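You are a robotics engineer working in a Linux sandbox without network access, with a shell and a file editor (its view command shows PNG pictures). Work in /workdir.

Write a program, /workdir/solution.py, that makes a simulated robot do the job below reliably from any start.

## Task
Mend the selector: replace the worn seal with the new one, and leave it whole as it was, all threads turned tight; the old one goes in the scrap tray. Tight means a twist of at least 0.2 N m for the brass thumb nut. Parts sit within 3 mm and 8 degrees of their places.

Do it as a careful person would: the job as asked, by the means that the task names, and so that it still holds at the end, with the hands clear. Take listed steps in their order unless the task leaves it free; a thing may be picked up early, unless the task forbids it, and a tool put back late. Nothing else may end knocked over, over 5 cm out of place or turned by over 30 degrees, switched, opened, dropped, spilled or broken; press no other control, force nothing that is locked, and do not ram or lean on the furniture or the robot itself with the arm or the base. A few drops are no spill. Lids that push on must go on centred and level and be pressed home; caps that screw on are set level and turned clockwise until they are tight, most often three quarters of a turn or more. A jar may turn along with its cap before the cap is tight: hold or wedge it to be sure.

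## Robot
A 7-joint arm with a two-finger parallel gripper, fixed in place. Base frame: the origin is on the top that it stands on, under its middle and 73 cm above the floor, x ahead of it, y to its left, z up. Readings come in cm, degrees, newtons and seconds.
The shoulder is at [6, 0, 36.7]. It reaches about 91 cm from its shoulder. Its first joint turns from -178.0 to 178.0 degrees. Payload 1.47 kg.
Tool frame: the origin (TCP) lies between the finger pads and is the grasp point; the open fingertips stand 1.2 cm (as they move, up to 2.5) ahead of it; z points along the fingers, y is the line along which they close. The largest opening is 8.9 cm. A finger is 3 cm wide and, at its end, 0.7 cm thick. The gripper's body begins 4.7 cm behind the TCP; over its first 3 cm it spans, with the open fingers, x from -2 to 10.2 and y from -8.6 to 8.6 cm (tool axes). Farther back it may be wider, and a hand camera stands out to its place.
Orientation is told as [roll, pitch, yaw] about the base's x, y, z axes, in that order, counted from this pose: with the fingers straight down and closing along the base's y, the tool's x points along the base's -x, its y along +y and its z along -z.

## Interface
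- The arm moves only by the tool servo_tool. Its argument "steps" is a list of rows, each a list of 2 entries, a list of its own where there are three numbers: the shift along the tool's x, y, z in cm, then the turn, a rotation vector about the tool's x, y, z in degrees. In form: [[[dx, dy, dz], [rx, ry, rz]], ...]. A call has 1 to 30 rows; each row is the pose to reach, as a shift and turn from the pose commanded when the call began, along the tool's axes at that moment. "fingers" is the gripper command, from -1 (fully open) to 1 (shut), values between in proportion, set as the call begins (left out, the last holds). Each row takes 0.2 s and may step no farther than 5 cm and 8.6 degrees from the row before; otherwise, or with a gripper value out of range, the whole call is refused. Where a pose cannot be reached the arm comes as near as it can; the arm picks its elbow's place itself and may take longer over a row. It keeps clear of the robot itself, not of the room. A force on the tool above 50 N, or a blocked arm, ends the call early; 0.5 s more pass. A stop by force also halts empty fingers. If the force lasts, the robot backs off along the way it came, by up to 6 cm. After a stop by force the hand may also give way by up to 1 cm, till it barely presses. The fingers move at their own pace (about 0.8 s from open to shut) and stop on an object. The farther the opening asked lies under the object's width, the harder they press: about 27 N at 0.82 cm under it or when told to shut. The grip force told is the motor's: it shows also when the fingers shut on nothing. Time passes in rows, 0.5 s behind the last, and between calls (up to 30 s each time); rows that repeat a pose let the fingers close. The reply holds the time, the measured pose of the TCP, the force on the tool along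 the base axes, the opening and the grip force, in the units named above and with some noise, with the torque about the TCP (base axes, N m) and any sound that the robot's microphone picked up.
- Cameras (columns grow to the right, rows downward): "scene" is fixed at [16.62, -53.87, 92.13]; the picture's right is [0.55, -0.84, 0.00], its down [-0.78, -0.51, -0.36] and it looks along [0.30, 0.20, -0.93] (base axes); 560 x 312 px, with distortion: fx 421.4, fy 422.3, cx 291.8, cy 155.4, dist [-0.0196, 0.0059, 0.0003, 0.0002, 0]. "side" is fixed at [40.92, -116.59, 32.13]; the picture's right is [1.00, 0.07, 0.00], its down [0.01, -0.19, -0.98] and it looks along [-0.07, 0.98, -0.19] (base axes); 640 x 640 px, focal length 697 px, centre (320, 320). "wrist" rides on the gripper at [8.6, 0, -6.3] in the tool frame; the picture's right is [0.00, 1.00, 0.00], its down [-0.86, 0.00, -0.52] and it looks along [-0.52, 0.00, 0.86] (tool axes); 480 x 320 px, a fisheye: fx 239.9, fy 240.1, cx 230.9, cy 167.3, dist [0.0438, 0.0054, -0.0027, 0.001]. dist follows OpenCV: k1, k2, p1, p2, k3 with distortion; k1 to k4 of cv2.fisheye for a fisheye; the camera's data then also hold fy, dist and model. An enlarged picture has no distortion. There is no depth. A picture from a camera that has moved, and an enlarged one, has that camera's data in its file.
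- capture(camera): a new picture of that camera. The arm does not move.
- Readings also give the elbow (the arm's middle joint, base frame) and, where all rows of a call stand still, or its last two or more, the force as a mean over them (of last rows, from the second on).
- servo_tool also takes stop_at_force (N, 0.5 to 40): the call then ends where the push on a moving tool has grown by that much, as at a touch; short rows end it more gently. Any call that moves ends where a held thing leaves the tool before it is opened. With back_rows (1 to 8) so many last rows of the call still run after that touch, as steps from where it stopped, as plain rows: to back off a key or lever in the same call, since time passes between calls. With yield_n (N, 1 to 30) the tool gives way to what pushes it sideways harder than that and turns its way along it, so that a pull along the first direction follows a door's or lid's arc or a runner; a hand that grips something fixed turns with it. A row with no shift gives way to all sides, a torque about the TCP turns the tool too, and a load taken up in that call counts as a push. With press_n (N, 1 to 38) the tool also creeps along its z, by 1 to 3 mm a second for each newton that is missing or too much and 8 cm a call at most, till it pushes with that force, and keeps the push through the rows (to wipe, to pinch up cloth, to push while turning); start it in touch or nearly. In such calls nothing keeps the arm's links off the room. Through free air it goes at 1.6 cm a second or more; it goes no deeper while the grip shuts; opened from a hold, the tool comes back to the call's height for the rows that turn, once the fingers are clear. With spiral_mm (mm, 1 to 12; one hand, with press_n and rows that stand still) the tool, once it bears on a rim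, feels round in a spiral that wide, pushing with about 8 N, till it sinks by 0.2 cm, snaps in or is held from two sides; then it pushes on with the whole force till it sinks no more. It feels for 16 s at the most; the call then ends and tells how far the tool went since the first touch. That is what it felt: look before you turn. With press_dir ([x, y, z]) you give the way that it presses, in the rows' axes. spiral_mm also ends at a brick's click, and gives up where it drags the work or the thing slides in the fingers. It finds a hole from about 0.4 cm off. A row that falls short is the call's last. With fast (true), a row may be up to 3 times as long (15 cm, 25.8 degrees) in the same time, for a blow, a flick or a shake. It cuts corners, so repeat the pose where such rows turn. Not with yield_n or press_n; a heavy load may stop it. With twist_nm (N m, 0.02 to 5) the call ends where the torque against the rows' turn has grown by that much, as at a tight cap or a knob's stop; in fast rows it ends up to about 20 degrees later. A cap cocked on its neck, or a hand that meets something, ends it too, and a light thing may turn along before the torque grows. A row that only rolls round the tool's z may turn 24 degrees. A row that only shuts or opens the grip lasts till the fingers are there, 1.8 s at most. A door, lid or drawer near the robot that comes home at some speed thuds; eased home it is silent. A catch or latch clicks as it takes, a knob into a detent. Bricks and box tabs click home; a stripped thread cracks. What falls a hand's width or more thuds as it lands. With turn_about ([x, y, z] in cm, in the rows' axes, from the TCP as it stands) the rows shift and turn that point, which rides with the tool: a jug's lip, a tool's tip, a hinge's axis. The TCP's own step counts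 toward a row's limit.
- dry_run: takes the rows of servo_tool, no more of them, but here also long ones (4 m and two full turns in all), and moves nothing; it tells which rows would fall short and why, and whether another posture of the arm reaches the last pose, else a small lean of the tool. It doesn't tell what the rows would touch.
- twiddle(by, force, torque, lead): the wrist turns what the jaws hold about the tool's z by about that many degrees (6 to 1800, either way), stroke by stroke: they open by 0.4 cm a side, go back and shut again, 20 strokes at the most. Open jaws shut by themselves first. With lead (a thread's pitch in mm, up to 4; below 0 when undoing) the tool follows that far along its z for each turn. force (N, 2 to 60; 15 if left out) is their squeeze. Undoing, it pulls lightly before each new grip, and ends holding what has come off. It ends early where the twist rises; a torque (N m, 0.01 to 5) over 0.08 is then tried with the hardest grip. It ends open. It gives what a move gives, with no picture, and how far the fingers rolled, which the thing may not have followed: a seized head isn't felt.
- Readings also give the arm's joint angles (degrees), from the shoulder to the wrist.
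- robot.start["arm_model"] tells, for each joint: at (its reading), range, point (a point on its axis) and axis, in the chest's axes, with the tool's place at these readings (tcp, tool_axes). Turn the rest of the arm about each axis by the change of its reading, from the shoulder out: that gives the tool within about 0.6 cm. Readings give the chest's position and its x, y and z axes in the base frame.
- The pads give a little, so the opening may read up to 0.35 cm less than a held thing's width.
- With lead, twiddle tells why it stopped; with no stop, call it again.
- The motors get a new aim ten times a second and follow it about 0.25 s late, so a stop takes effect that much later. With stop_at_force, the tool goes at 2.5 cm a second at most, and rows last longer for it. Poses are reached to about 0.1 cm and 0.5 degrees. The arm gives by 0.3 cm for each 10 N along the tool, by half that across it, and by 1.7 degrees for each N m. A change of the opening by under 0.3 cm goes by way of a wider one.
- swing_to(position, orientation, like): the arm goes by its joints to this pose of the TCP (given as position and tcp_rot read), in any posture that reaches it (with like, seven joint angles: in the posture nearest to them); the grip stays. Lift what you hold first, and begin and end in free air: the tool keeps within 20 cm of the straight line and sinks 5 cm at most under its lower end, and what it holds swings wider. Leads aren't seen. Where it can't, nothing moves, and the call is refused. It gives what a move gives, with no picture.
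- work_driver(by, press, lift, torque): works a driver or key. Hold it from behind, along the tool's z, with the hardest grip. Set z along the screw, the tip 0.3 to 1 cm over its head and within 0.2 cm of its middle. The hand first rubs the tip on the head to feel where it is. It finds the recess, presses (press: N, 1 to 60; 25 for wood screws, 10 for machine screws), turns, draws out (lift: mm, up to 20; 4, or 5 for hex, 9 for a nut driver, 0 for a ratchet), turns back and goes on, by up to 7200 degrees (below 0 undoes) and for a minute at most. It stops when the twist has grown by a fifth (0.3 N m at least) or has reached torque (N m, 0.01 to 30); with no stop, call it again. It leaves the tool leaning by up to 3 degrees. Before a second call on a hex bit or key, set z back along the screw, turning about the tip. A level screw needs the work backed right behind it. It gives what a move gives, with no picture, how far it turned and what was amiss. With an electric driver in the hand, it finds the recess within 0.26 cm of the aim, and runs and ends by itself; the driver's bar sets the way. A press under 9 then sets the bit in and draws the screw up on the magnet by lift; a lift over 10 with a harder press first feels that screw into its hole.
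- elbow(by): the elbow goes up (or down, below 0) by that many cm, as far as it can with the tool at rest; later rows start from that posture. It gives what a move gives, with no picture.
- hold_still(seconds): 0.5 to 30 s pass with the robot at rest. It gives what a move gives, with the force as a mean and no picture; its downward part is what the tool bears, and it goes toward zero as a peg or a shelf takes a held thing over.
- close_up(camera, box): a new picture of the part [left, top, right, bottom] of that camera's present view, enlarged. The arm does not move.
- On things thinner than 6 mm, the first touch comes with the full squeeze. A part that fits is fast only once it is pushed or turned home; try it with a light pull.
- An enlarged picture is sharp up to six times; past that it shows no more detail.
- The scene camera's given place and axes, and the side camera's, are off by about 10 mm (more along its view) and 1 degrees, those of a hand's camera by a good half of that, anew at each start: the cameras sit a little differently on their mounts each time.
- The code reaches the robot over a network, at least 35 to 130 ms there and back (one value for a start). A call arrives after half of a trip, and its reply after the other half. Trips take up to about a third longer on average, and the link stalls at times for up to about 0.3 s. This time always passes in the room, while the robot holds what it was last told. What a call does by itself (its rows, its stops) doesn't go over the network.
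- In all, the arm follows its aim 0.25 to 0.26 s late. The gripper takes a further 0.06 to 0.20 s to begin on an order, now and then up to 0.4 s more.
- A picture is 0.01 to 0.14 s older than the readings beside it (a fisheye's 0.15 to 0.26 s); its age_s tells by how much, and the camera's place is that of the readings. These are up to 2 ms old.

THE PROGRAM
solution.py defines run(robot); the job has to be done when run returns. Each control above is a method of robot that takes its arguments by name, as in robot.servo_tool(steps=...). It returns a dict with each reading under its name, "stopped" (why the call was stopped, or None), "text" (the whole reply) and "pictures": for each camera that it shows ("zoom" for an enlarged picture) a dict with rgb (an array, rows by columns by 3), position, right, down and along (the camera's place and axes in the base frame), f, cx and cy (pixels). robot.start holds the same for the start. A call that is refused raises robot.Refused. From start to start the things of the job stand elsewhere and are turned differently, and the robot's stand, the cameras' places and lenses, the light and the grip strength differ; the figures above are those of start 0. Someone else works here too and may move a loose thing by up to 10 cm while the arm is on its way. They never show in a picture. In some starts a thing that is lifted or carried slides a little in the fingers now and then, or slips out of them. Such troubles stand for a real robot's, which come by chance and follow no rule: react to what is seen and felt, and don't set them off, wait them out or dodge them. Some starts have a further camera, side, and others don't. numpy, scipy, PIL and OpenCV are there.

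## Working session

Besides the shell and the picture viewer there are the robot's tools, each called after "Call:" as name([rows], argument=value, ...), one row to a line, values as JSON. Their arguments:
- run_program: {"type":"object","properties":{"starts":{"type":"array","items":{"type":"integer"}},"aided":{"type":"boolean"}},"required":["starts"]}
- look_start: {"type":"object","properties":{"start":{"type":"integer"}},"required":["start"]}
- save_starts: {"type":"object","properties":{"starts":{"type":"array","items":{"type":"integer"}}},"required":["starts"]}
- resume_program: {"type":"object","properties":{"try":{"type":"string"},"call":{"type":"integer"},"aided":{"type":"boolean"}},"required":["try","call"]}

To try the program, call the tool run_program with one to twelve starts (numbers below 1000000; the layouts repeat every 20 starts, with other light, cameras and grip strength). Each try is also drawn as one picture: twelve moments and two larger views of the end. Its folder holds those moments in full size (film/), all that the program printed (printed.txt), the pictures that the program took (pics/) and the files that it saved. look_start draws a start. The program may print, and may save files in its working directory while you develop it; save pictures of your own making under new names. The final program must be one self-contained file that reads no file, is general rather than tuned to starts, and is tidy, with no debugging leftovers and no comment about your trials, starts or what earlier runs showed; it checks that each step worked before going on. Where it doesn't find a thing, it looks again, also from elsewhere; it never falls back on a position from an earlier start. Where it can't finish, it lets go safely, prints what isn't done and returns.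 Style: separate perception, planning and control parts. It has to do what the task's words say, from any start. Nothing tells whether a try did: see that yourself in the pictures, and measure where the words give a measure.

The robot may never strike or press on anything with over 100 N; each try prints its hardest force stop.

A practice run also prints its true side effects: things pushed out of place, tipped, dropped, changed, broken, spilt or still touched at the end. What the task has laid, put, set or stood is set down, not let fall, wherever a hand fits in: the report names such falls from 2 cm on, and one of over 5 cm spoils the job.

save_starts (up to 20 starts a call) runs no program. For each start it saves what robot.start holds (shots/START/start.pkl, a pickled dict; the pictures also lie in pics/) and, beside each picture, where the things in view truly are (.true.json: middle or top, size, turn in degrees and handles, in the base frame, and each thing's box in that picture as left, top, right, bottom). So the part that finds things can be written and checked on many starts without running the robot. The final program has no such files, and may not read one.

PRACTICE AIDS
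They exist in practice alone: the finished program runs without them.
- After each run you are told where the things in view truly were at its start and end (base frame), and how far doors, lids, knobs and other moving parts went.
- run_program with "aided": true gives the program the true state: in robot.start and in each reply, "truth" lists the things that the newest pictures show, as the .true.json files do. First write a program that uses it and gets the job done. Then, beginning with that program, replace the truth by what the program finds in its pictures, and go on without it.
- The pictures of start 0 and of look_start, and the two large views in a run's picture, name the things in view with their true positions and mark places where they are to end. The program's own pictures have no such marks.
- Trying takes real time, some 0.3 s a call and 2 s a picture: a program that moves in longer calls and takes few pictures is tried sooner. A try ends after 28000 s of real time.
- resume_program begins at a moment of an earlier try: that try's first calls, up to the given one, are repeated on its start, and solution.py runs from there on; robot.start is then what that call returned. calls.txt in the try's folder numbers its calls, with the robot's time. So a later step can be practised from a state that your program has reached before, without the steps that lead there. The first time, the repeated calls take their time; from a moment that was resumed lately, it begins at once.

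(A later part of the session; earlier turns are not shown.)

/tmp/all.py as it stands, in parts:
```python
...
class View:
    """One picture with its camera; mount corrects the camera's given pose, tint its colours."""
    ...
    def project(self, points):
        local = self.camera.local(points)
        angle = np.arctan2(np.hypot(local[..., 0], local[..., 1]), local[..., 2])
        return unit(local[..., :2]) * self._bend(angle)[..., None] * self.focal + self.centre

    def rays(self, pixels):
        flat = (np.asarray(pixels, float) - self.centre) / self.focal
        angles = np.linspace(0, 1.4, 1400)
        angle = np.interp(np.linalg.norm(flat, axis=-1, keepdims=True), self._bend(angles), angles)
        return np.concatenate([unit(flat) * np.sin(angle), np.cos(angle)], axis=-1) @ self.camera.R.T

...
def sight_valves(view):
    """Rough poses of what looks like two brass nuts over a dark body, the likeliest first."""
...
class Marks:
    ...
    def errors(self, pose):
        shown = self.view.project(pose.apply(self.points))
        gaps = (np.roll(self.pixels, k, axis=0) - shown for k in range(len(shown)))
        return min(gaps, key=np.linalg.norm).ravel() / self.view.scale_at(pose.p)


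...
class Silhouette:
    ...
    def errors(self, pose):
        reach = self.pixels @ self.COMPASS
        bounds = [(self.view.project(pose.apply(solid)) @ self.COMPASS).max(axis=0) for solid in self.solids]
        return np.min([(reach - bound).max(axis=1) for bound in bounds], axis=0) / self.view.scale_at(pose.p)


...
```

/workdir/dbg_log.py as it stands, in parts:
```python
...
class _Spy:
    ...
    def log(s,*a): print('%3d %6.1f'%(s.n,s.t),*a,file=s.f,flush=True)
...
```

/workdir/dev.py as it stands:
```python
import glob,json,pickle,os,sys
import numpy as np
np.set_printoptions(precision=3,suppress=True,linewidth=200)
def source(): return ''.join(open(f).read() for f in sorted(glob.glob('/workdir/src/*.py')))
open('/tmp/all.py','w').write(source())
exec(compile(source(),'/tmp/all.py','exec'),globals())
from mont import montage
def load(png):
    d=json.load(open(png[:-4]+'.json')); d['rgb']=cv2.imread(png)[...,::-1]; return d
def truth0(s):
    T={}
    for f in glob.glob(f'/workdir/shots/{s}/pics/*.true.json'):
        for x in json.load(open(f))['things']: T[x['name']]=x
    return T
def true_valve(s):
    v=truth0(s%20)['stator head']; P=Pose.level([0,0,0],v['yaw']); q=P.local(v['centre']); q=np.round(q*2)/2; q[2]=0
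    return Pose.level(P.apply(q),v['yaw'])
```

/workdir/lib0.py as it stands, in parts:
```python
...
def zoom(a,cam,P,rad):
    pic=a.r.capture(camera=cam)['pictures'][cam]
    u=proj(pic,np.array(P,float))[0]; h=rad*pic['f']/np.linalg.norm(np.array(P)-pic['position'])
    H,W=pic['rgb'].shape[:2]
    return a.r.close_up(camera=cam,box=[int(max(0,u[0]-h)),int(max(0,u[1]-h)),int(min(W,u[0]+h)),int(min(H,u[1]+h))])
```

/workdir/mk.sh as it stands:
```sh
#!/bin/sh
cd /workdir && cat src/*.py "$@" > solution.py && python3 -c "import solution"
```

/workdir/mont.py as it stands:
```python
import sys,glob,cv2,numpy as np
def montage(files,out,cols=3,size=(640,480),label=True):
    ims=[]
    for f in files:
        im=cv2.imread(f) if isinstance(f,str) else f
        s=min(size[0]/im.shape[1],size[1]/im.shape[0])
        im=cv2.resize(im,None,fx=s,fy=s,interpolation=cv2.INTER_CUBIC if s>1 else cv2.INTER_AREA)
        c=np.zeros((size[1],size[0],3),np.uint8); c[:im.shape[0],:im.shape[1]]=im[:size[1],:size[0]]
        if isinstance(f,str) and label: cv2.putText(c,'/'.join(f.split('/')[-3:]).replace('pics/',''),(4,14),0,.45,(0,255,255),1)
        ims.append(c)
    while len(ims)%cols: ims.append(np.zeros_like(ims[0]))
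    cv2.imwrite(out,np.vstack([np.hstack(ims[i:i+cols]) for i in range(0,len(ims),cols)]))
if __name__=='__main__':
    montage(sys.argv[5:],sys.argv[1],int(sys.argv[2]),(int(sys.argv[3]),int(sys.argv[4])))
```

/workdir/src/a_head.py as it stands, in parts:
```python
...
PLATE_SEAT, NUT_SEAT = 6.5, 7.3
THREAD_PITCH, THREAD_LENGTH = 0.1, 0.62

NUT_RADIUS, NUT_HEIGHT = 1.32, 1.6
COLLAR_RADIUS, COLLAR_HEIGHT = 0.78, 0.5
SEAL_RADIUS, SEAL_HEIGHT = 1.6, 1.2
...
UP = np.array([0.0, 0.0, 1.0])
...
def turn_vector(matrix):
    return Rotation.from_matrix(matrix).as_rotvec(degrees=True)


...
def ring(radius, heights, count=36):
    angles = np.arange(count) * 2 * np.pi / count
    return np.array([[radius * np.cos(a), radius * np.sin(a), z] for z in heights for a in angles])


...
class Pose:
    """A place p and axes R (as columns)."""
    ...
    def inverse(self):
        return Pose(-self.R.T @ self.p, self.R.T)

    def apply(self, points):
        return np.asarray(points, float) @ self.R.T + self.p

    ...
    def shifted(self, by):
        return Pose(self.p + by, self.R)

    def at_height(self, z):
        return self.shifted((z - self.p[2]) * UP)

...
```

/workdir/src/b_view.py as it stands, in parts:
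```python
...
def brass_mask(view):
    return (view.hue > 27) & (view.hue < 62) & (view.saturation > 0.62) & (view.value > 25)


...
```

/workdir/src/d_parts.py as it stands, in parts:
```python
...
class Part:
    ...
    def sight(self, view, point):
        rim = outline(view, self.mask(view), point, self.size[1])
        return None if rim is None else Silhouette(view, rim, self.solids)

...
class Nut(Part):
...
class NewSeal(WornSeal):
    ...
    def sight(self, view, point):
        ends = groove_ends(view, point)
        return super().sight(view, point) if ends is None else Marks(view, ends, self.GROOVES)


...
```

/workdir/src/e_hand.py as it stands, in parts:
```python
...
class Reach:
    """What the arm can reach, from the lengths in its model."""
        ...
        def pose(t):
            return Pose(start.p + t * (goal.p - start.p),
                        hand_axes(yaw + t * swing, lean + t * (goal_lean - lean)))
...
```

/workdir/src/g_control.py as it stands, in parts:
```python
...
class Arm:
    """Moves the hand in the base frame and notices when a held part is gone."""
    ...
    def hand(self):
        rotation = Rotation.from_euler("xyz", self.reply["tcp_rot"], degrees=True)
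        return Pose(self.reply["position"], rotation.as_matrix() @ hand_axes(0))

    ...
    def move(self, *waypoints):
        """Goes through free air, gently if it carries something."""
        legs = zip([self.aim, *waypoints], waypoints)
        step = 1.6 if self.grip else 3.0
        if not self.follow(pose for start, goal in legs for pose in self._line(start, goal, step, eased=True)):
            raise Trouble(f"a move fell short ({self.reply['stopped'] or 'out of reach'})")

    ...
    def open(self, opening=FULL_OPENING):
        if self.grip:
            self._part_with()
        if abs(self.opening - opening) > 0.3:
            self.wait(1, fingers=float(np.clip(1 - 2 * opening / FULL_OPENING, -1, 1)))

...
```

View /workdir/v/m1.png

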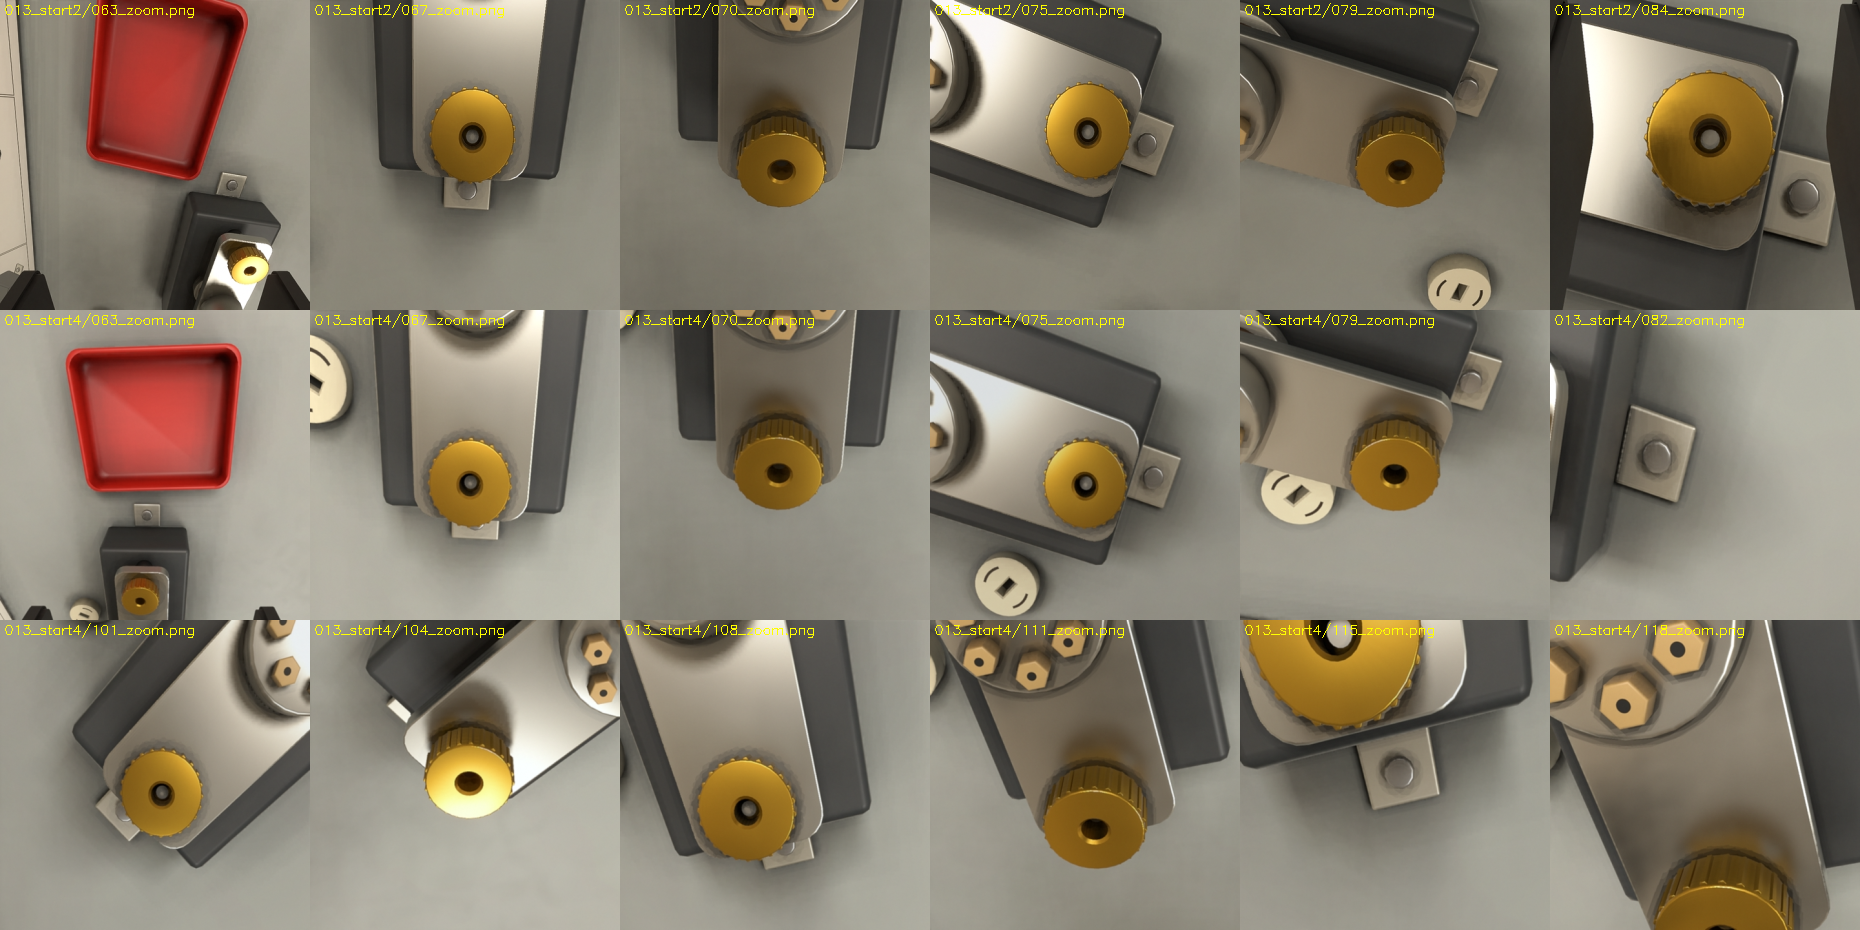

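```bash
cd /workdir && cat >> dev.py <<'E'
def state(run):
    m,tint,v=pickle.load(open(f'/workdir/runs/{run}/state.pkl','rb')); return Pose(*m),tint,v and Pose(*v)
def view(run,n,st=None):
    m,tint,v=state(st or run); f=glob.glob(f'/workdir/runs/{run}/pics/{n:03d}_*.png')[0]; return View(load(f),m,tint)
def draw(v,*sets):
    im=np.clip(v.smooth,0,255).astype(np.uint8)[...,::-1].copy()
    for P,c in zip(sets,((0,0,255),(0,255,0),(255,0,0))):
        if P is not None:
            for p in P: cv2.circle(im,(int(round(p[0])),int(round(p[1]))),1,c,-1)
    return im
E
cat > t1.py <<'E'
from dev import *
ims=[]
for run,ns in (('013_start2',(67,70,75,79)),('013_start4',(67,70,75,79,101,104))):
    valve=state(run)[2]; nut=Nut('n',Pose(valve.apply([-5.8,0,7.3])))
    S=[nut.sight(view(run,n),nut.middle) for n in ns]
    def err(x):
        for q in S: q.solids=[ring(x[2],[x[3],x[4]])]
        return np.concatenate([q.errors(nut.pose.shifted([x[0],x[1],0])) for q in S])
    r=least_squares(err,[0.01,0.01,1.3,.5,1.6],loss='cauchy',f_scale=.02); print(r.x,np.abs(r.fun).reshape(len(S),-1).mean(1))
    ims+=[draw(q.view,q.pixels,q.view.project(nut.pose.shifted([*r.x[:2],0]).apply(q.solids[0])))[100:380,100:380] for q in S]
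montage(ims,'v/m1.png',5,(340,340))
E
python3 t1.py
```

```text
[0.    0.002 1.254 0.479 1.54 ] [0.019 0.05  0.016 0.039]
[-0.013  0.009  1.238  0.569  1.545] [0.034 0.036 0.043 0.035 0.022 0.273]
```

View /workdir/v/m1.png

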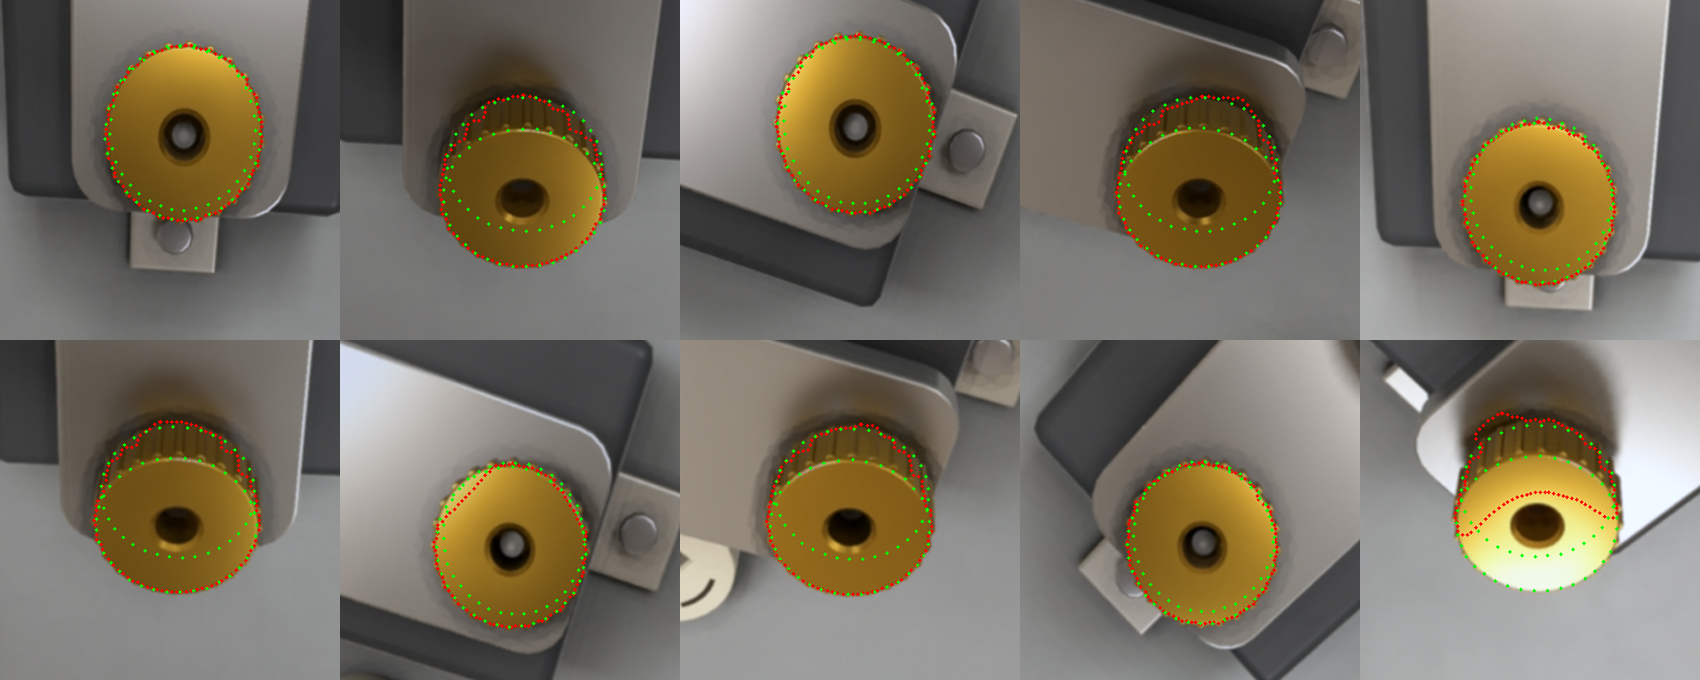

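```bash
cd /workdir && sed -i 's/NUT_RADIUS, NUT_HEIGHT = 1.32, 1.6/NUT_RADIUS, NUT_HEIGHT = 1.26, 1.55/; s/COLLAR_RADIUS, COLLAR_HEIGHT = 0.78, 0.5/COLLAR_RADIUS, COLLAR_HEIGHT = 0.75, 0.5/; s/^THREAD_PITCH, THREAD_LENGTH = 0.1, 0.62/&\nTIGHTENING_TORQUES = (0.27, 0.25, 0.23, 0.22)/' src/a_head.py && python3 - <<'E'
s=open('/workdir/src/b_view.py').read()
s=s.replace('''    return (view.hue > 27) & (view.hue < 62) & (view.saturation > 0.62) & (view.value > 25)
''','''    least = np.interp(view.value, [30, 70, 160, 230], [0.45, 0.56, 0.56, 0.25])     # glare makes brass pale
    return (view.hue > 27) & (view.hue < 75) & (view.saturation > least) & (view.value > 18)
''')
open('/workdir/src/b_view.py','w').write(s)
E
python3 t1.py; ./mk.sh dbg_log.py
```

```text
[0.004 0.005 1.266 0.607 1.524] [0.023 0.092 0.012 0.051]
[-0.011  0.005  1.255  0.461  1.526] [0.033 0.047 0.029 0.031 0.022 0.15 ]
```

Call:
run_program(starts=[2,4])

```text
start 2: the program ran to its end; ended at 816 s after 531 calls; force stops 0; side effects: none; picture: runs/014_start2/film.png
truly, at the start (base frame, cm): new seal middle [39.9, -16.3, 0.6], turned -136.0 degrees; stator head middle [41.4, -32.2, 8.0], turned -45.0 degrees; brass thumb nut middle [37.3, -28.1, 8.1], turned -45.0 degrees; brass thumb nut middle [45.5, -36.3, 8.1], turned -45.0 degrees; worn seal middle [41.4, -32.2, 5.9], turned -45.0 degrees; scrap tray top [57.5, -37.2, 0.4], turned -48.0 degrees; scrap tray middle [57.5, -37.2, 1.4], turned -48.0 degrees
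truly, at the end (base frame, cm): new seal middle [41.4, -32.2, 5.9], turned 135.0 degrees; stator head middle [41.4, -32.1, 8.0], turned -45.0 degrees; brass thumb nut middle [30.3, -35.3, 0.8], turned -13.0 degrees; brass thumb nut middle [38.5, -43.3, 0.8], turned -29.0 degrees; worn seal middle [57.6, -36.9, 1.0], turned 7.0 degrees; scrap tray top [57.5, -37.2, 0.4], turned -48.0 degrees; scrap tray middle [57.5, -37.2, 1.4], turned -48.0 degrees; leaflet middle [65.7, -17.1, 13.3], turned -47.0 degrees
the stator head is not where it was seen; trying again
the rows must be a list of 1 to 30 entries; trying again
the rows must be a list of 1 to 30 entries; trying again
the rows must be a list of 1 to 30 entries; trying again
the rows must be a list of 1 to 30 entries; trying again
the rows must be a list of 1 to 30 entries; trying again
the rows must be a list of 1 to 30 entries; trying again
the rows must be a list of 1 to 30 entries; trying again
the rows must be a list of 1 to 30 entries; trying again
the rows must be a list of 1 to 30 entries; trying again
the rows must be a list of 1 to 30 entries; trying again
Stopped: the rows must be a list of 1 to 30 entries. Not done: screw the near nut on; screw the far nut on; tighten the near nut; tighten the far nut.

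start 4: the program ran to its end; ended at 935 s after 620 calls; force stops 0; side effects: none; picture: runs/014_start4/film.png
truly, at the start (base frame, cm): new seal middle [47.7, -28.4, 0.6], turned -164.0 degrees; stator head middle [44.9, -35.7, 8.0], turned -45.0 degrees; brass thumb nut middle [40.8, -31.6, 8.1], turned -45.0 degrees; brass thumb nut middle [49.0, -39.8, 8.1], turned -45.0 degrees; worn seal middle [44.9, -35.7, 5.9], turned -45.0 degrees; scrap tray top [55.8, -47.8, 0.4], turned 47.0 degrees; leaflet middle [55.3, -11.0, 13.3], turned -36.0 degrees
truly, at the end (base frame, cm): new seal middle [44.9, -35.7, 5.9], turned 134.0 degrees; stator head middle [44.8, -35.7, 8.0], turned -45.0 degrees; brass thumb nut middle [33.6, -39.4, 1.2], turned 2.0 degrees; brass thumb nut middle [42.5, -47.4, 0.8], turned -33.0 degrees; worn seal middle [55.8, -47.9, 1.0], turned -47.0 degrees; scrap tray top [55.8, -47.9, 0.4], turned 47.0 degrees; leaflet middle [55.3, -11.0, 13.3], turned -36.0 degrees; scrap tray middle [55.8, -47.9, 1.4], turned 47.0 degrees; pipette tip middle [15.9, 7.4, 3.0], turned -45.0 degrees
the new seal is not where it was seen; trying again
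the stator head slipped out of the fingers; trying again
the stator head slipped out of the fingers; trying again
the rows must be a list of 1 to 30 entries; trying again
the rows must be a list of 1 to 30 entries; trying again
the rows must be a list of 1 to 30 entries; trying again
the rows must be a list of 1 to 30 entries; trying again
the rows must be a list of 1 to 30 entries; trying again
the rows must be a list of 1 to 30 entries; trying again
the rows must be a list of 1 to 30 entries; trying again
the rows must be a list of 1 to 30 entries; trying again
the rows must be a list of 1 to 30 entries; trying again
the rows must be a list of 1 to 30 entries; trying again
Stopped: the rows must be a list of 1 to 30 entries. Not done: screw the near nut on; screw the far nut on; tighten the near nut; tighten the far nut.
```

```bash
cd /workdir; cat > lg.sh <<'E'
#!/bin/sh
# lg.sh run pattern
grep -v '    \. ' /workdir/runs/$1/log.txt | grep -E "$2" | sed -E 's/ +/ /g; s/\[ /[/g; s/ cpu 0\.[0-9]//; s/ function//; s/Silhouette/Sil/g; s/ tilt 0.0//g' | cut -c1-${3:-170}
E
chmod +x lg.sh; ./lg.sh 014_start2 'check_grip|fit d|_touch|RAISED|locate ' 130
```

```text
 36 48.9 locate [[Marks Marks]] -> P([-12.212 10.217 0. ] yaw 88.6) 0.006
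 57 85.1 locate [[Sil Sil]] -> None None
 64 94.4 locate [[Sil Sil]] -> P([-5.81 0.023 7.3 ] yaw 38.4) 0.049
134 209.1 fit d [0.092 -0.006 0. ] rot [0.016 0.016 -8.909] mis 0.081 chg 0.053
136 210.8 fit d [0.056 0.045 -0.043] rot [-0.043 2.103 24.61 ] mis 0.081 chg 0.025
136 210.8 check_grip [] -> True pose [0.209 -0.001 2.855] sl 0.1 yaw 94.2 shown [0.264 0.043 2.812] sl 2.0 yaw 118.8
141 223.2 fit d [-0.161 -0.086 -0.03 ] rot [0.084 0.837 2.432] mis 0.016 chg 0.121
141 223.2 check_grip [] -> True pose [0.05 -0.089 2.826] sl 0.8 yaw 96.6 shown [0.103 -0.042 2.782] sl 2.8 yaw 121.2
144 228.0 fit d [-0.026 -0.026 0.017] rot [-0.117 0.044 -2.387] mis 0.017 chg 0.018
144 228.0 check_grip [] -> True pose [0.023 -0.113 2.844] sl 0.8 yaw 94.2 shown [0.077 -0.068 2.8 ] sl 2.9 yaw 118.8
147 232.8 fit d [-0.027 -0.014 0.032] rot [0.146 -0.725 2.922] mis 0.015 chg 0.012
147 232.8 check_grip [] -> True pose [0.023 -0.113 2.844] sl 0.8 yaw 94.2 shown [0.077 -0.068 2.8 ] sl 2.9 yaw 118.8
148 235.5 _touch_down [P([-5.977 -10.092 2.818] yaw 0.1 tilt 179.2)] -> 0.112
157 246.8 locate [[Sil Sil]] -> P([-6.009 -10.026 -0. ] yaw 47.2) 0.047
163 254.4 locate [[Sil Sil]] -> P([5.778 0.01 7.3 ] yaw 43.7) 0.028
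232 370.0 fit d [0.019 0.015 0. ] rot [-0.038 0.038 21.885] mis 0.086 chg 0.015
234 371.7 fit d [0.056 0.04 -0.02 ] rot [0.031 1.414 -17.782] mis 0.088 chg 0.025
234 371.7 check_grip [] -> False pose [0.047 0.001 2.799] sl 0.1 yaw 102.6 shown None
239 384.1 fit d [-0.123 -0.095 0.052] rot [-0.002 0.744 0.954] mis 0.016 chg 0.079
239 384.1 check_grip [] -> True pose [0.047 0.001 2.799] sl 0.1 yaw 102.6 shown [-0.076 -0.094 2.851] sl 0.7 yaw 103.6
240 386.8 _touch_down [P([5.919 -9.988 2.86 ] yaw 0.1 tilt 179.8)] -> -0.050
249 398.1 locate [[Sil Sil]] -> P([5.865 -9.862 0. ] yaw 43.0) 0.044
255 406.2 locate [[Marks Marks]] -> P([0.011 -0.018 6.5 ] yaw -179.6) 0.008
259 411.2 fit d [-0.03 0.009 0. ] rot [-0. -0. -0.044] mis 0.002 chg 0.020
264 417.8 fit d [0.01 -0.056 -0. ] rot [-0.001 -0.001 0.157] mis 0.003 chg 0.039
266 419.5 fit d [-0.003 -0.067 -0.011] rot [-0. -0.288 0.009] mis 0.002 chg 0.044
266 419.5 check_grip [] -> True pose [-0.032 -0.008 3.52 ] sl 0.4 yaw 2.5 shown [-0.035 -0.075 3.509] sl 0.6 yaw 2.5
270 429.7 fit d [-0.052 0.034 0.031] rot [0.001 -0.199 -0.09 ] mis 0.002 chg 0.024
270 429.7 check_grip [] -> True pose [-0.083 0.026 3.551] sl 0.5 yaw 2.4 shown [-0.086 -0.041 3.54 ] sl 0.8 yaw 2.4
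273 434.5 fit d [-0.012 -0.006 -0.046] rot [-0. 0.024 0.005] mis 0.002 chg 0.032
273 434.5 check_grip [] -> True pose [-0.095 0.021 3.505] sl 0.5 yaw 2.4 shown [-0.098 -0.046 3.494] sl 0.7 yaw 2.5
276 439.0 fit d [0.057 -0.017 0.012] rot [-0. 0.02 0.032] mis 0.002 chg 0.041
276 439.0 check_grip [] -> True pose [-0.038 0.004 3.517] sl 0.5 yaw 2.5 shown [-0.041 -0.063 3.506] sl 0.7 yaw 2.5
278 444.6 _touch_down [P([-17.975 -3.989 3.517] yaw -30.0 tilt 179.5)] -> 0.023
287 456.0 locate [[Marks Marks]] -> P([-17.972 -3.973 0. ] yaw 87.4) 0.014
293 463.8 locate [[Sil Sil]] -> P([-0.042 -0.002 5.3 ] yaw 42.7) 0.041
297 469.3 fit d [-0.022 -0.019 0. ] rot [-0.012 0.035 6.746] mis 0.033 chg 0.018
302 475.4 fit d [0.025 -0.003 -0. ] rot [-0.012 0.018 -3.501] mis 0.066 chg 0.013
304 477.1 fit d [-0.192 -0.089 0.25 ] rot [-0.104 -0.73 -29.874] mis 0.044 chg 0.066
304 477.1 check_grip [] -> True pose [0.006 -0.003 2.79 ] sl 0.4 yaw -36.6 shown [-0.187 -0.092 3.039] sl 0.7 yaw -66.5
308 486.5 fit d [0.105 -0.015 0.078] rot [-0.025 3.834 2.193] mis 0.090 chg 0.060
308 486.5 check_grip [] -> False pose [0.006 -0.003 2.79 ] sl 0.4 yaw -36.6 shown [-0.187 -0.092 3.039] sl 0.7 yaw -66.5
311 494.1 _touch_down [P([14.941 7.944 3.206] yaw 54.5 tilt 179.9)] -> -0.016
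320 505.7 locate [[Sil Sil]] -> P([14.869 8.159 0.4 ] yaw 44.5) 0.057
326 515.1 locate [[Marks Marks]] -> P([-12.254 10.207 0. ] yaw 88.7) 0.007
330 520.5 fit d [0.023 -0.012 -0. ] rot [-0. -0. -0.094] mis 0.003 chg 0.017
335 527.1 fit d [-0.026 -0.061 -0. ] rot [0. 0. -0.06] mis 0.007 chg 0.044
337 528.9 fit d [0.067 -0.078 -0.067] rot [0. 0.097 -0.03 ] mis 0.003 chg 0.045
337 528.9 check_grip [] -> True pose [-0.092 0. 2.8 ] sl 0.2 yaw -69.3 shown [-0.025 -0.078 2.732] sl 0.1 yaw -69.3
341 538.7 fit d [-0.015 0.12 -0.049] rot [0. 0.204 -0.1 ] mis 0.002 chg 0.093
341 538.7 check_grip [] -> True pose [-0.106 0.12 2.751] sl 0.0 yaw -69.4 shown [-0.039 0.043 2.683] sl 0.1 yaw -69.4
344 541.6 fit d [-0.044 -0.049 0.048] rot [0. -0.22 0.106] mis 0.003 chg 0.030
344 541.6 check_grip [] -> True pose [-0.151 0.071 2.798] sl 0.2 yaw -69.3 shown [-0.084 -0.006 2.731] sl 0.1 yaw -69.3
347 544.5 fit d [0.017 0.037 -0.055] rot [0. 0.166 -0.123] mis 0.003 chg 0.037
347 544.5 check_grip [] -> True pose [-0.134 0.108 2.743] sl 0.1 yaw -69.4 shown [-0.067 0.031 2.676] sl 0.0 yaw -69.4
349 548.2 _touch_down [P([0.148 -0.085 8.043] yaw -69.4 tilt 179.9)] -> 0.777
359 563.1 locate [[Marks Marks]] -> P([0.014 0.007 5.3 ] yaw 179.9) 0.008
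365 571.6 locate [[Marks Marks]] -> P([-17.967 -3.975 0. ] yaw 147.5) 0.004
369 577.4 pick RAISED Trouble('the stator head is not where it was seen')
381 594.1 locate [[Marks Marks]] -> P([-21.279 2.624 0. ] yaw -150.5) 0.026
385 600.7 fit d [-0.056 0.023 0. ] rot [0. 0. 0.069] mis 0.001 chg 0.040
390 607.3 fit d [0.055 -0.011 -0. ] rot [-0. 0. -0.259] mis 0.004 chg 0.031
392 609.0 fit d [0.026 -0.109 -0.042] rot [-0. -0.016 -0.222] mis 0.002 chg 0.078
392 609.0 check_grip [] -> True pose [-0.008 -0.003 3.48 ] sl 0.1 yaw 41.2 shown [0.018 -0.111 3.438] sl 0.1 yaw 41.0
396 618.6 check_grip [] -> False pose [-0.008 -0.003 3.48 ] sl 0.1 yaw 41.2 shown [0.018 -0.111 3.438] sl 0.1 yaw 41.0
397 623.7 _touch_down [P([-0.024 -0.011 10.034] yaw 41.0 tilt 179.8)] -> -0.064
406 635.2 locate [[Marks Marks]] -> P([-0.079 0.08 6.5 ] yaw 119.9) 0.005
412 643.5 locate [[Sil Sil]] -> P([-6.001 -10.038 0. ] yaw 45.2) 0.05
416 648.9 fit d [-0.035 0.001 0. ] rot [0.013 0.013 7.549] mis 0.023 chg 0.019
421 655.0 fit d [0.045 -0.112 -0.001] rot [0.019 0.058 -11.116] mis 0.024 chg 0.080
423 656.7 fit d [0.255 -0.074 -0.195] rot [0.024 4.615 -13.857] mis 0.016 chg 0.046
423 656.7 check_grip [] -> True pose [0.085 -0.004 2.82 ] sl 0.3 yaw -59.1 shown [0.34 -0.078 2.625] sl 4.5 yaw -73.1
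427 667.5 fit d [0.024 0.117 0.102] rot [-0.662 -1.135 -8.606] mis 0.030 chg 0.108
427 667.5 check_grip [] -> True pose [0.12 0.153 2.915] sl 1.3 yaw -67.7 shown [0.364 0.039 2.726] sl 3.2 yaw -81.7
430 670.5 fit d [-0.019 -0.012 -0.039] rot [-0.688 -0.173 -12.537] mis 0.073 chg 0.034
430 670.5 check_grip [] -> True pose [0.131 0.194 2.874] sl 1.9 yaw -80.3 shown [0.345 0.027 2.687] sl 2.9 yaw -94.2
433 673.4 fit d [-0.003 -0.003 0.006] rot [-0.461 0.202 -9.416] mis 0.073 chg 0.003
433 673.4 check_grip [] -> True pose [0.131 0.194 2.874] sl 1.9 yaw -80.3 shown [0.345 0.027 2.687] sl 2.9 yaw -94.2
434 676.8 _touch_down [P([-5.772 -0.219 10.81 ] yaw 148.3 tilt 179.9)] -> 0.080
435 676.8 start_nut RAISED Refused('the rows must be a list of 1 to 30 entries')
439 682.5 fit d [0.044 0.052 0.008] rot [2.189 0.485 44.68 ] mis 0.034 chg 0.038
439 682.5 check_grip [] -> True pose [0.123 0.041 2.887] sl 1.7 yaw -35.6 shown [0.389 0.079 2.695] sl 3.8 yaw -49.5
442 685.4 fit d [-0.045 -0.021 0.009] rot [0.024 -0.663 0.37 ] mis 0.026 chg 0.021
442 685.4 check_grip [] -> True pose [0.076 0.018 2.893] sl 2.1 yaw -35.2 shown [0.343 0.058 2.705] sl 3.1 yaw -49.1
445 688.3 fit d [0.016 0.025 0.013] rot [-1.079 0.123 -20.021] mis 0.036 chg 0.023
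445 688.3 check_grip [] -> True pose [0.095 0.14 2.906] sl 1.4 yaw -55.3 shown [0.359 0.082 2.718] sl 3.1 yaw -69.2
447 692.9 _touch_down [P([-5.793 -0.169 10.826] yaw 148.2 tilt 180.0)] -> 0.014
448 692.9 start_nut RAISED Refused('the rows must be a list of 1 to 30 entries')
452 698.6 fit d [-0.056 -0.019 0.032] rot [0.284 -0.311 5.267] mis 0.034 chg 0.018
452 698.6 check_grip [] -> True pose [0.034 0.096 2.937] sl 1.8 yaw -50.0 shown [0.303 0.064 2.75 ] sl 2.8 yaw -63.9
455 701.5 fit d [0.037 -0.011 -0.025] rot [-0.797 0.254 -16.232] mis 0.076 chg 0.009
455 701.5 check_grip [] -> True pose [0.034 0.096 2.937] sl 1.8 yaw -50.0 shown [0.303 0.064 2.75 ] sl 2.8 yaw -63.9
456 704.6 _touch_down [P([-5.873 -0.119 10.889] yaw 148.1 tilt 179.9)] -> 0.131
457 704.6 start_nut RAISED Refused('the rows must be a list of 1 to 30 entries')
461 710.3 fit d [0.003 0.003 -0.001] rot [-0.507 0.143 -10.319] mis 0.076 chg 0.002
461 710.3 check_grip [] -> True pose [0.034 0.096 2.937] sl 1.8 yaw -50.0 shown [0.303 0.064 2.75 ] sl 2.8 yaw -63.9
462 713.8 _touch_down [P([-5.763 -0.076 10.871] yaw 148.1 tilt 179.9)] -> 0.009
463 713.8 start_nut RAISED Refused('the rows must be a list of 1 to 30 entries')
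467 719.5 fit d [0.037 0.012 -0.064] rot [0.498 0.442 10.144] mis 0.031 chg 0.019
467 719.5 check_grip [] -> True pose [0.071 0.059 2.876] sl 1.7 yaw -39.8 shown [0.34 0.076 2.686] sl 3.3 yaw -53.7
470 722.4 fit d [-0.05 -0.016 0.043] rot [-0.872 -0.597 -15.07 ] mis 0.026 chg 0.011
470 722.4 check_grip [] -> True pose [0.071 0.059 2.876] sl 1.7 yaw -39.8 shown [0.34 0.076 2.686] sl 3.3 yaw -53.7
471 725.9 _touch_down [P([-5.772 -0.076 10.798] yaw 148.4 tilt 179.9)] -> -0.138
472 725.9 start_nut RAISED Refused('the rows must be a list of 1 to 30 entries')
476 731.6 fit d [-0.063 -0.013 0.063] rot [0.572 -0.374 9.889] mis 0.032 chg 0.010
476 731.6 check_grip [] -> True pose [0.071 0.059 2.876] sl 1.7 yaw -39.8 shown [0.34 0.076 2.686] sl 3.3 yaw -53.7
477 734.6 _touch_down [P([-5.84 -0.084 10.822] yaw 148.1 tilt 179.7)] -> 0.188
478 734.6 start_nut RAISED Refused('the rows must be a list of 1 to 30 entries')
482 740.3 fit d [-0.027 -0.027 0.002] rot [-0.539 0.046 -9.307] mis 0.067 chg 0.023
482 740.3 check_grip [] -> True pose [0.045 0.078 2.878] sl 1.3 yaw -49.2 shown [0.313 0.049 2.688] sl 3.3 yaw -63.1
485 743.2 fit d [0.021 0.026 0.023] rot [0.121 0.097 2.101] mis 0.022 chg 0.029
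485 743.2 check_grip [] -> True pose [0.066 0.094 2.901] sl 1.3 yaw -47.1 shown [0.334 0.075 2.711] sl 3.4 yaw -61.0
488 746.1 fit d [-0.021 -0.032 -0.05 ] rot [1.403 -0.063 23.502] mis 0.072 chg 0.049
488 746.1 check_grip [] -> True pose [0.06 -0.051 2.85 ] sl 2.5 yaw -23.5 shown [0.313 0.044 2.661] sl 3.5 yaw -37.4
490 750.6 _touch_down [P([-5.722 0.012 10.77 ] yaw 148.2 tilt 180.0)] -> 0.100
491 750.6 start_nut RAISED Refused('the rows must be a list of 1 to 30 entries')
495 756.3 fit d [-0.002 0.02 0.033] rot [-0.331 0.168 -5.449] mis 0.023 chg 0.020
495 756.3 check_grip [] -> True pose [0.051 -0.006 2.884] sl 2.2 yaw -29.0 shown [0.311 0.064 2.693] sl 3.6 yaw -42.9
498 759.2 fit d [-0.054 -0.024 0.037] rot [-0.404 -0.633 -6.399] mis 0.018 chg 0.017
498 759.2 check_grip [] -> True pose [-0.011 0.002 2.918] sl 2.1 yaw -35.4 shown [0.257 0.04 2.731] sl 3.0 yaw -49.3
501 762.1 fit d [0.059 0.033 -0.054] rot [1.026 0.269 19.909] mis 0.067 chg 0.017
501 762.1 check_grip [] -> True pose [0.079 -0.057 2.864] sl 2.9 yaw -15.5 shown [0.316 0.073 2.677] sl 3.3 yaw -29.3
503 766.5 _touch_down [P([-5.703 0.007 10.784] yaw 148.2 tilt 180.0)] -> 0.116
504 766.5 start_nut RAISED Refused('the rows must be a list of 1 to 30 entries')
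508 772.2 fit d [-0.008 -0.03 0.043] rot [-0.42 -0.016 -7.28 ] mis 0.023 chg 0.028
508 772.2 check_grip [] -> True pose [0.056 -0.055 2.909] sl 2.5 yaw -22.8 shown [0.308 0.044 2.72 ] sl 3.3 yaw -36.6
511 775.1 fit d [-0.024 0.02 0.008] rot [-0.15 -0.397 -2.629] mis 0.020 chg 0.015
511 775.1 check_grip [] -> True pose [0.056 -0.055 2.909] sl 2.5 yaw -22.8 shown [0.308 0.044 2.72 ] sl 3.3 yaw -36.6
512 778.3 _touch_down [P([-5.715 0.021 10.847] yaw 148.3 tilt 179.8)] -> 0.183
513 778.3 start_nut RAISED Refused('the rows must be a list of 1 to 30 entries')
517 783.9 fit d [0.058 0.024 -0.043] rot [-0.163 0.708 -2.86 ] mis 0.066 chg 0.014
517 783.9 check_grip [] -> True pose [0.056 -0.055 2.909] sl 2.5 yaw -22.8 shown [0.308 0.044 2.72 ] sl 3.3 yaw -36.6
518 787.2 _touch_down [P([-5.732 -0.038 10.793] yaw 148.0 tilt 179.9)] -> 0.077
519 787.2 start_nut RAISED Refused('the rows must be a list of 1 to 30 entries')
523 797.7 fit d [-0.371 -0.121 0.123] rot [0.048 -3.512 0.834] mis 0.014 chg 0.136
523 797.7 check_grip [] -> True pose [-0.324 -0.179 3.016] sl 4.9 yaw -22.0 shown [-0.062 -0.077 2.843] sl 0.3 yaw -35.8
526 802.9 fit d [0.032 -0.017 -0.02 ] rot [-0. 0.823 0.069] mis 0.013 chg 0.012
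526 802.9 check_grip [] -> True pose [-0.324 -0.179 3.016] sl 4.9 yaw -22.0 shown [-0.062 -0.077 2.843] sl 0.3 yaw -35.8
527 805.8 _touch_down [P([-5.908 -10.059 3.015] yaw -0.1 tilt 175.3)] -> -0.195
```

```bash
cd /workdir && cat > dbg_a.py <<'E'
def run(robot):
    np.set_printoptions(precision=3,suppress=True,linewidth=200)
    reach=Reach(robot.start); arm=Arm(robot,reach); rng=np.random.default_rng(1); L=[]
    arm.move(arm.aim.at_height(34)); v=sight_valves(View(robot.start['pictures']['scene']))[0]
    arm.move(reach.hand(v.p+30*UP))
    for i in range(14):
        g=reach.hand(v.apply([rng.uniform(-15,6),rng.uniform(-10,0),rng.uniform(13,18)]),rng.uniform(-140,140)) if i%2==0 else arm.aim.shifted(rng.normal(0,.1,3))
        arm.move(g); arm.reply=robot.hold_still(seconds=1); h=arm.hand
        r=robot.capture(camera='wrist'); L.append((arm.aim,h,View(r['pictures']['wrist']).given))
    for name,i,j in (('aim-read',0,1),('aim-cam',0,2),('read-cam',1,2)):
        D=[l[i].inverse()@l[j] for l in L]; m=Pose(np.mean([d.p for d in D],0),Rotation.from_matrix([d.R for d in D]).mean().as_matrix())
        E=np.array([np.r_[(l[j]@m.inverse()).p-l[i].p,turn_vector((l[j]@m.inverse()).R@l[i].R.T)] for l in L])
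        print(name,m.p,'mean',E.mean(0),'std',E.std(0),'pair',(E[1::2]-E[::2]).std(0))
    print(list(r))
E
./mk.sh dbg_a.py; cat > t1.py <<'E'
from dev import *
import re
ims=[]
for run,ns in (('014_start2',None),):
    F=sorted(glob.glob(f'runs/{run}/pics/*zoom.png')); m,tint,valve=state(run)
    on=Pose([8.6,0,-6.3],np.array([[0,1,0],[-.857,0,-.515],[-.515,0,.857]]).T)
    for f in F:
        d=json.load(open(f[:-4]+'.json'))
    calls=open(f'runs/{run}/calls.txt').read().split('\n'); print(calls[133:137]); print([f[-12:-9] for f in F])
E
python3 t1.py
```

```text
['134 209.2 s close_up', '135 210.8 s hold_still', '136 210.9 s close_up', '137 213.2 s servo_tool']
['017', '020', '024', '027', '031', '035', '040', '043', '063', '066', '070', '075', '079', '162', '164', '170', '173', '177', '184', '188', '191', '194', '270', '272', '278', '285', '288', '291', '295', '299', '304', '306', '311', '314', '317', '326', '329', '332', '335', '339', '344', '347', '351', '360', '364', '367', '370', '374', '379', '381', '386', '389', '392', '402', '405', '408', '411', '415', '420', '425', '428', '432', '437', '439', '443', '451', '454', '457', '460', '464', '469', '472', '476', '479', '482', '487', '490', '493', '500', '503', '508', '513', '516', '522', '527', '530', '533', '539', '542', '545', '552', '555', '560', '565', '568']
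```

Call:
run_program(starts=[2,4])

```text
start 2: the program ran to its end; ended at 63 s after 45 calls; force stops 0; side effects: none; picture: runs/015_start2/film.png
truly, at the start (base frame, cm): new seal middle [39.9, -16.3, 0.6], turned -136.0 degrees; stator head middle [41.4, -32.2, 8.0], turned -45.0 degrees; brass thumb nut middle [37.3, -28.1, 8.1], turned -45.0 degrees; brass thumb nut middle [45.5, -36.3, 8.1], turned -45.0 degrees; worn seal middle [41.4, -32.2, 5.9], turned -45.0 degrees; scrap tray top [57.5, -37.2, 0.4], turned -48.0 degrees; scrap tray middle [57.5, -37.2, 1.4], turned -48.0 degrees
truly, at the end (base frame, cm): new seal middle [39.9, -16.3, 0.6], turned -136.0 degrees; stator head middle [41.4, -32.2, 8.0], turned -45.0 degrees; brass thumb nut middle [37.3, -28.1, 8.1], turned -45.0 degrees; brass thumb nut middle [45.5, -36.3, 8.1], turned -45.0 degrees; worn seal middle [41.4, -32.2, 5.9], turned -45.0 degrees; scrap tray top [57.5, -37.2, 0.4], turned -48.0 degrees; scrap tray middle [57.5, -37.2, 1.4], turned -48.0 degrees; leaflet middle [65.7, -17.1, 13.3], turned -47.0 degrees
aim-read [-0.003 -0.006 -0.011] mean [ 0.025 -0.005  0.     0.051  0.021  0.   ] std [0.028 0.018 0.036 0.089 0.073 0.103] pair [0.026 0.021 0.019 0.    0.    0.   ]
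aim-cam [ 8.605 -0.029 -6.418] mean [ 0.054  0.094  0.     0.034 -0.015  0.   ] std [0.033 0.026 0.034 0.076 0.067 0.108] pair [0.028 0.019 0.026 0.007 0.012 0.016]
read-cam [ 8.613 -0.028 -6.4  ] mean [ 0.028  0.1    0.    -0.018 -0.036 -0.   ] std [0.026 0.023 0.011 0.029 0.019 0.015] pair [0.011 0.027 0.011 0.007 0.012 0.016]
['stopped', 'text', 'taken', 'pictures']

start 4: the program ran to its end; ended at 61 s after 45 calls; force stops 0; side effects: none; picture: runs/015_start4/film.png
truly, at the start (base frame, cm): new seal middle [47.7, -28.4, 0.6], turned -164.0 degrees; stator head middle [44.9, -35.7, 8.0], turned -45.0 degrees; brass thumb nut middle [40.8, -31.6, 8.1], turned -45.0 degrees; brass thumb nut middle [49.0, -39.8, 8.1], turned -45.0 degrees; worn seal middle [44.9, -35.7, 5.9], turned -45.0 degrees; scrap tray top [55.8, -47.8, 0.4], turned 47.0 degrees; leaflet middle [55.3, -11.0, 13.3], turned -36.0 degrees
truly, at the end (base frame, cm): new seal middle [47.7, -28.4, 0.6], turned -164.0 degrees; stator head middle [44.9, -35.7, 8.0], turned -45.0 degrees; brass thumb nut middle [40.8, -31.6, 8.1], turned -45.0 degrees; brass thumb nut middle [49.0, -39.8, 8.1], turned -45.0 degrees; worn seal middle [44.9, -35.7, 5.9], turned -45.0 degrees; scrap tray top [55.8, -47.8, 0.4], turned 47.0 degrees; scrap tray middle [55.8, -47.8, 1.4], turned 47.0 degrees; leaflet middle [55.3, -11.0, 13.3], turned -36.0 degrees
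aim-read [-0.027 -0.009  0.016] mean [-0.016  0.021 -0.     0.05   0.011  0.   ] std [0.039 0.039 0.026 0.085 0.129 0.156] pair [0.037 0.044 0.03  0.    0.    0.   ]
aim-cam [ 7.964 -0.015 -5.374] mean [-0.094  0.062  0.     0.048 -0.102  0.   ] std [0.041 0.05  0.031 0.087 0.121 0.157] pair [0.039 0.05  0.038 0.006 0.008 0.015]
read-cam [ 7.994 -0.013 -5.385] mean [-0.078  0.041  0.    -0.002 -0.113 -0.   ] std [0.019 0.026 0.017 0.027 0.03  0.02 ] pair [0.015 0.021 0.018 0.006 0.008 0.015]
['stopped', 'text', 'taken', 'pictures']
```

```bash
cd /workdir && cat > t1.py <<'E'
from dev import *
ims=[]; run='014_start2'
for n,K in [(n,Nut) for n in (70,162,270,170,184,188,432,437,454,457)]+[(n,WornSeal) for n in (329,332,335,339,344,351,360,364)]:
    v=view(run,n); p=K('x'); pt=v.camera.p+v.rays(v.size/2)*(13 if v.focal[0]<1100 and 0 else 14)
    s=p.sight(v,pt); im=draw(v,s and s.pixels); cv2.putText(im,str(n),(5,25),0,.8,(0,255,255),2); ims.append(im)
montage(ims,'v/m1.png',6,(320,320))
E
python3 t1.py; ./lg.sh 014_start4 'RAISED|locate |_touch' 110 | head -32; grep -E "slid|left|sound|heard" runs/014_start4/log.txt | cut -c1-330 | head
```

```text
 47 69.4 locate [[Sil Sil]] -> None None
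 53 79.3 locate [[Sil Marks]] -> None None
 62 92.5 locate [[Sil Marks]] -> None None
 68 101.0 locate [[Marks Marks]] -> P([-3.175 7.192 0. ] yaw 60.9) 0.03
 78 114.6 locate [[Sil Sil]] -> P([-5.777 -0.003 7.3 ] yaw 53.9) 0.048
161 249.3 _touch_down [P([-5.797 -9.89 2.955] yaw 0.1 tilt 178.9)] -> -0.055
170 260.4 locate [[Sil Sil]] -> P([-5.934 -9.901 0. ] yaw 43.1) 0.044
176 267.9 locate [[Sil Sil]] -> P([5.823 0.008 7.3 ] yaw 48.7) 0.027
262 409.8 _touch_down [P([6.562 -9.924 3.089] yaw -0.0 tilt 178.9)] -> -0.279
271 421.3 locate [[Sil Sil]] -> P([6.5 -9.994 0. ] yaw 47.1) 0.031
277 429.4 locate [[Marks Marks]] -> P([0.009 -0.018 6.5 ] yaw -179.6) 0.01
300 466.9 _touch_down [P([-19.97 -5.928 3.589] yaw -30.0 tilt 179.9)] -> -0.009
309 477.9 locate [[Marks Marks]] -> P([-19.927 -5.835 0. ] yaw 147.8) 0.02
315 485.7 locate [[Sil Sil]] -> P([0.007 0.047 5.3 ] yaw 32.9) 0.044
339 522.0 _touch_down [P([16.154 -0.846 3.108] yaw 0.9 tilt 179.9)] -> 0.132
348 533.0 locate [[Sil Sil]] -> P([16.348 -0.876 0.4 ] yaw 41.3) 0.039
354 543.3 locate [[Marks Marks]] -> P([-3.178 7.212 0. ] yaw 60.9) 0.008
358 550.4 pick RAISED Trouble('the new seal is not where it was seen')
370 565.5 locate [[Marks Marks]] -> P([-12.821 6.727 0. ] yaw 69.1) 0.022
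392 597.5 _touch_down [P([0.01 0.099 8.039] yaw -56.2 tilt 179.7)] -> 0.711
402 620.0 locate [[Marks Marks]] -> P([-0.01 0.046 5.3 ] yaw 179.1) 0.005
408 628.5 locate [[Marks Marks]] -> P([-19.924 -5.843 0. ] yaw 147.8) 0.011
421 647.2 seat RAISED Trouble('the stator head slipped out of the fingers')
434 665.3 locate [[Marks Marks]] -> P([-19.857 -5.802 0. ] yaw 146.6) 0.014
447 683.9 seat RAISED Trouble('the stator head slipped out of the fingers')
463 705.4 locate [[Marks Marks]] -> P([-19.679 -5.834 0. ] yaw 143.4) 0.006
482 735.8 _touch_down [P([0.145 0.149 10.625] yaw 33.7 tilt 179.8)] -> 1.235
492 766.0 locate [[Marks Marks]] -> P([-0.061 -0.025 6.5 ] yaw 59.8) 0.007
498 774.0 locate [[Sil Sil]] -> P([-5.926 -9.899 0. ] yaw 50.1) 0.056
520 805.8 _touch_down [P([-5.805 0.103 10.695] yaw 147.8 tilt 179.9)] -> 0.205
521 805.8 start_nut RAISED Refused('the rows must be a list of 1 to 30 entries')
529 817.6 _touch_down [P([-5.805 0.026 10.657] yaw 147.8 tilt 179.9)] -> -0.047
421  647.2    . servo 24 [19.25, -7.99, -6.91, 0.07, -0.04, -32.25] {} p [30.01, -27.52, 12.9] F [-0.7, -0.3, 0.2] M [0.04, 0.0, 0.01] gap 0.0 16.3 j7 -2.9 stopped in row 12: the held thing left the tool; the commanded pose is now the measured one ['heard: thud']
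447  683.9    . servo 23 [19.18, -8.0, -6.98, -0.04, -0.07, -33.54] {} p [26.56, -25.72, 12.52] F [0.0, -0.1, 0.2] M [-0.01, -0.04, -0.01] gap 0.01 16.3 j7 -0.4 stopped in row 8: the held thing left the tool; the commanded pose is now the measured one 
618  928.9    . servo 28 [3.41, -9.55, 10.35, 2.67, 0.12, 147.4] {} p [32.44, -30.42, 9.83] F [0.0, 0.2, -0.3] M [0.03, -0.01, 0.0] gap 0.0 18.0 j7 -17.4 stopped in row 19: the held thing left the tool; the commanded pose is now the measured one 
```

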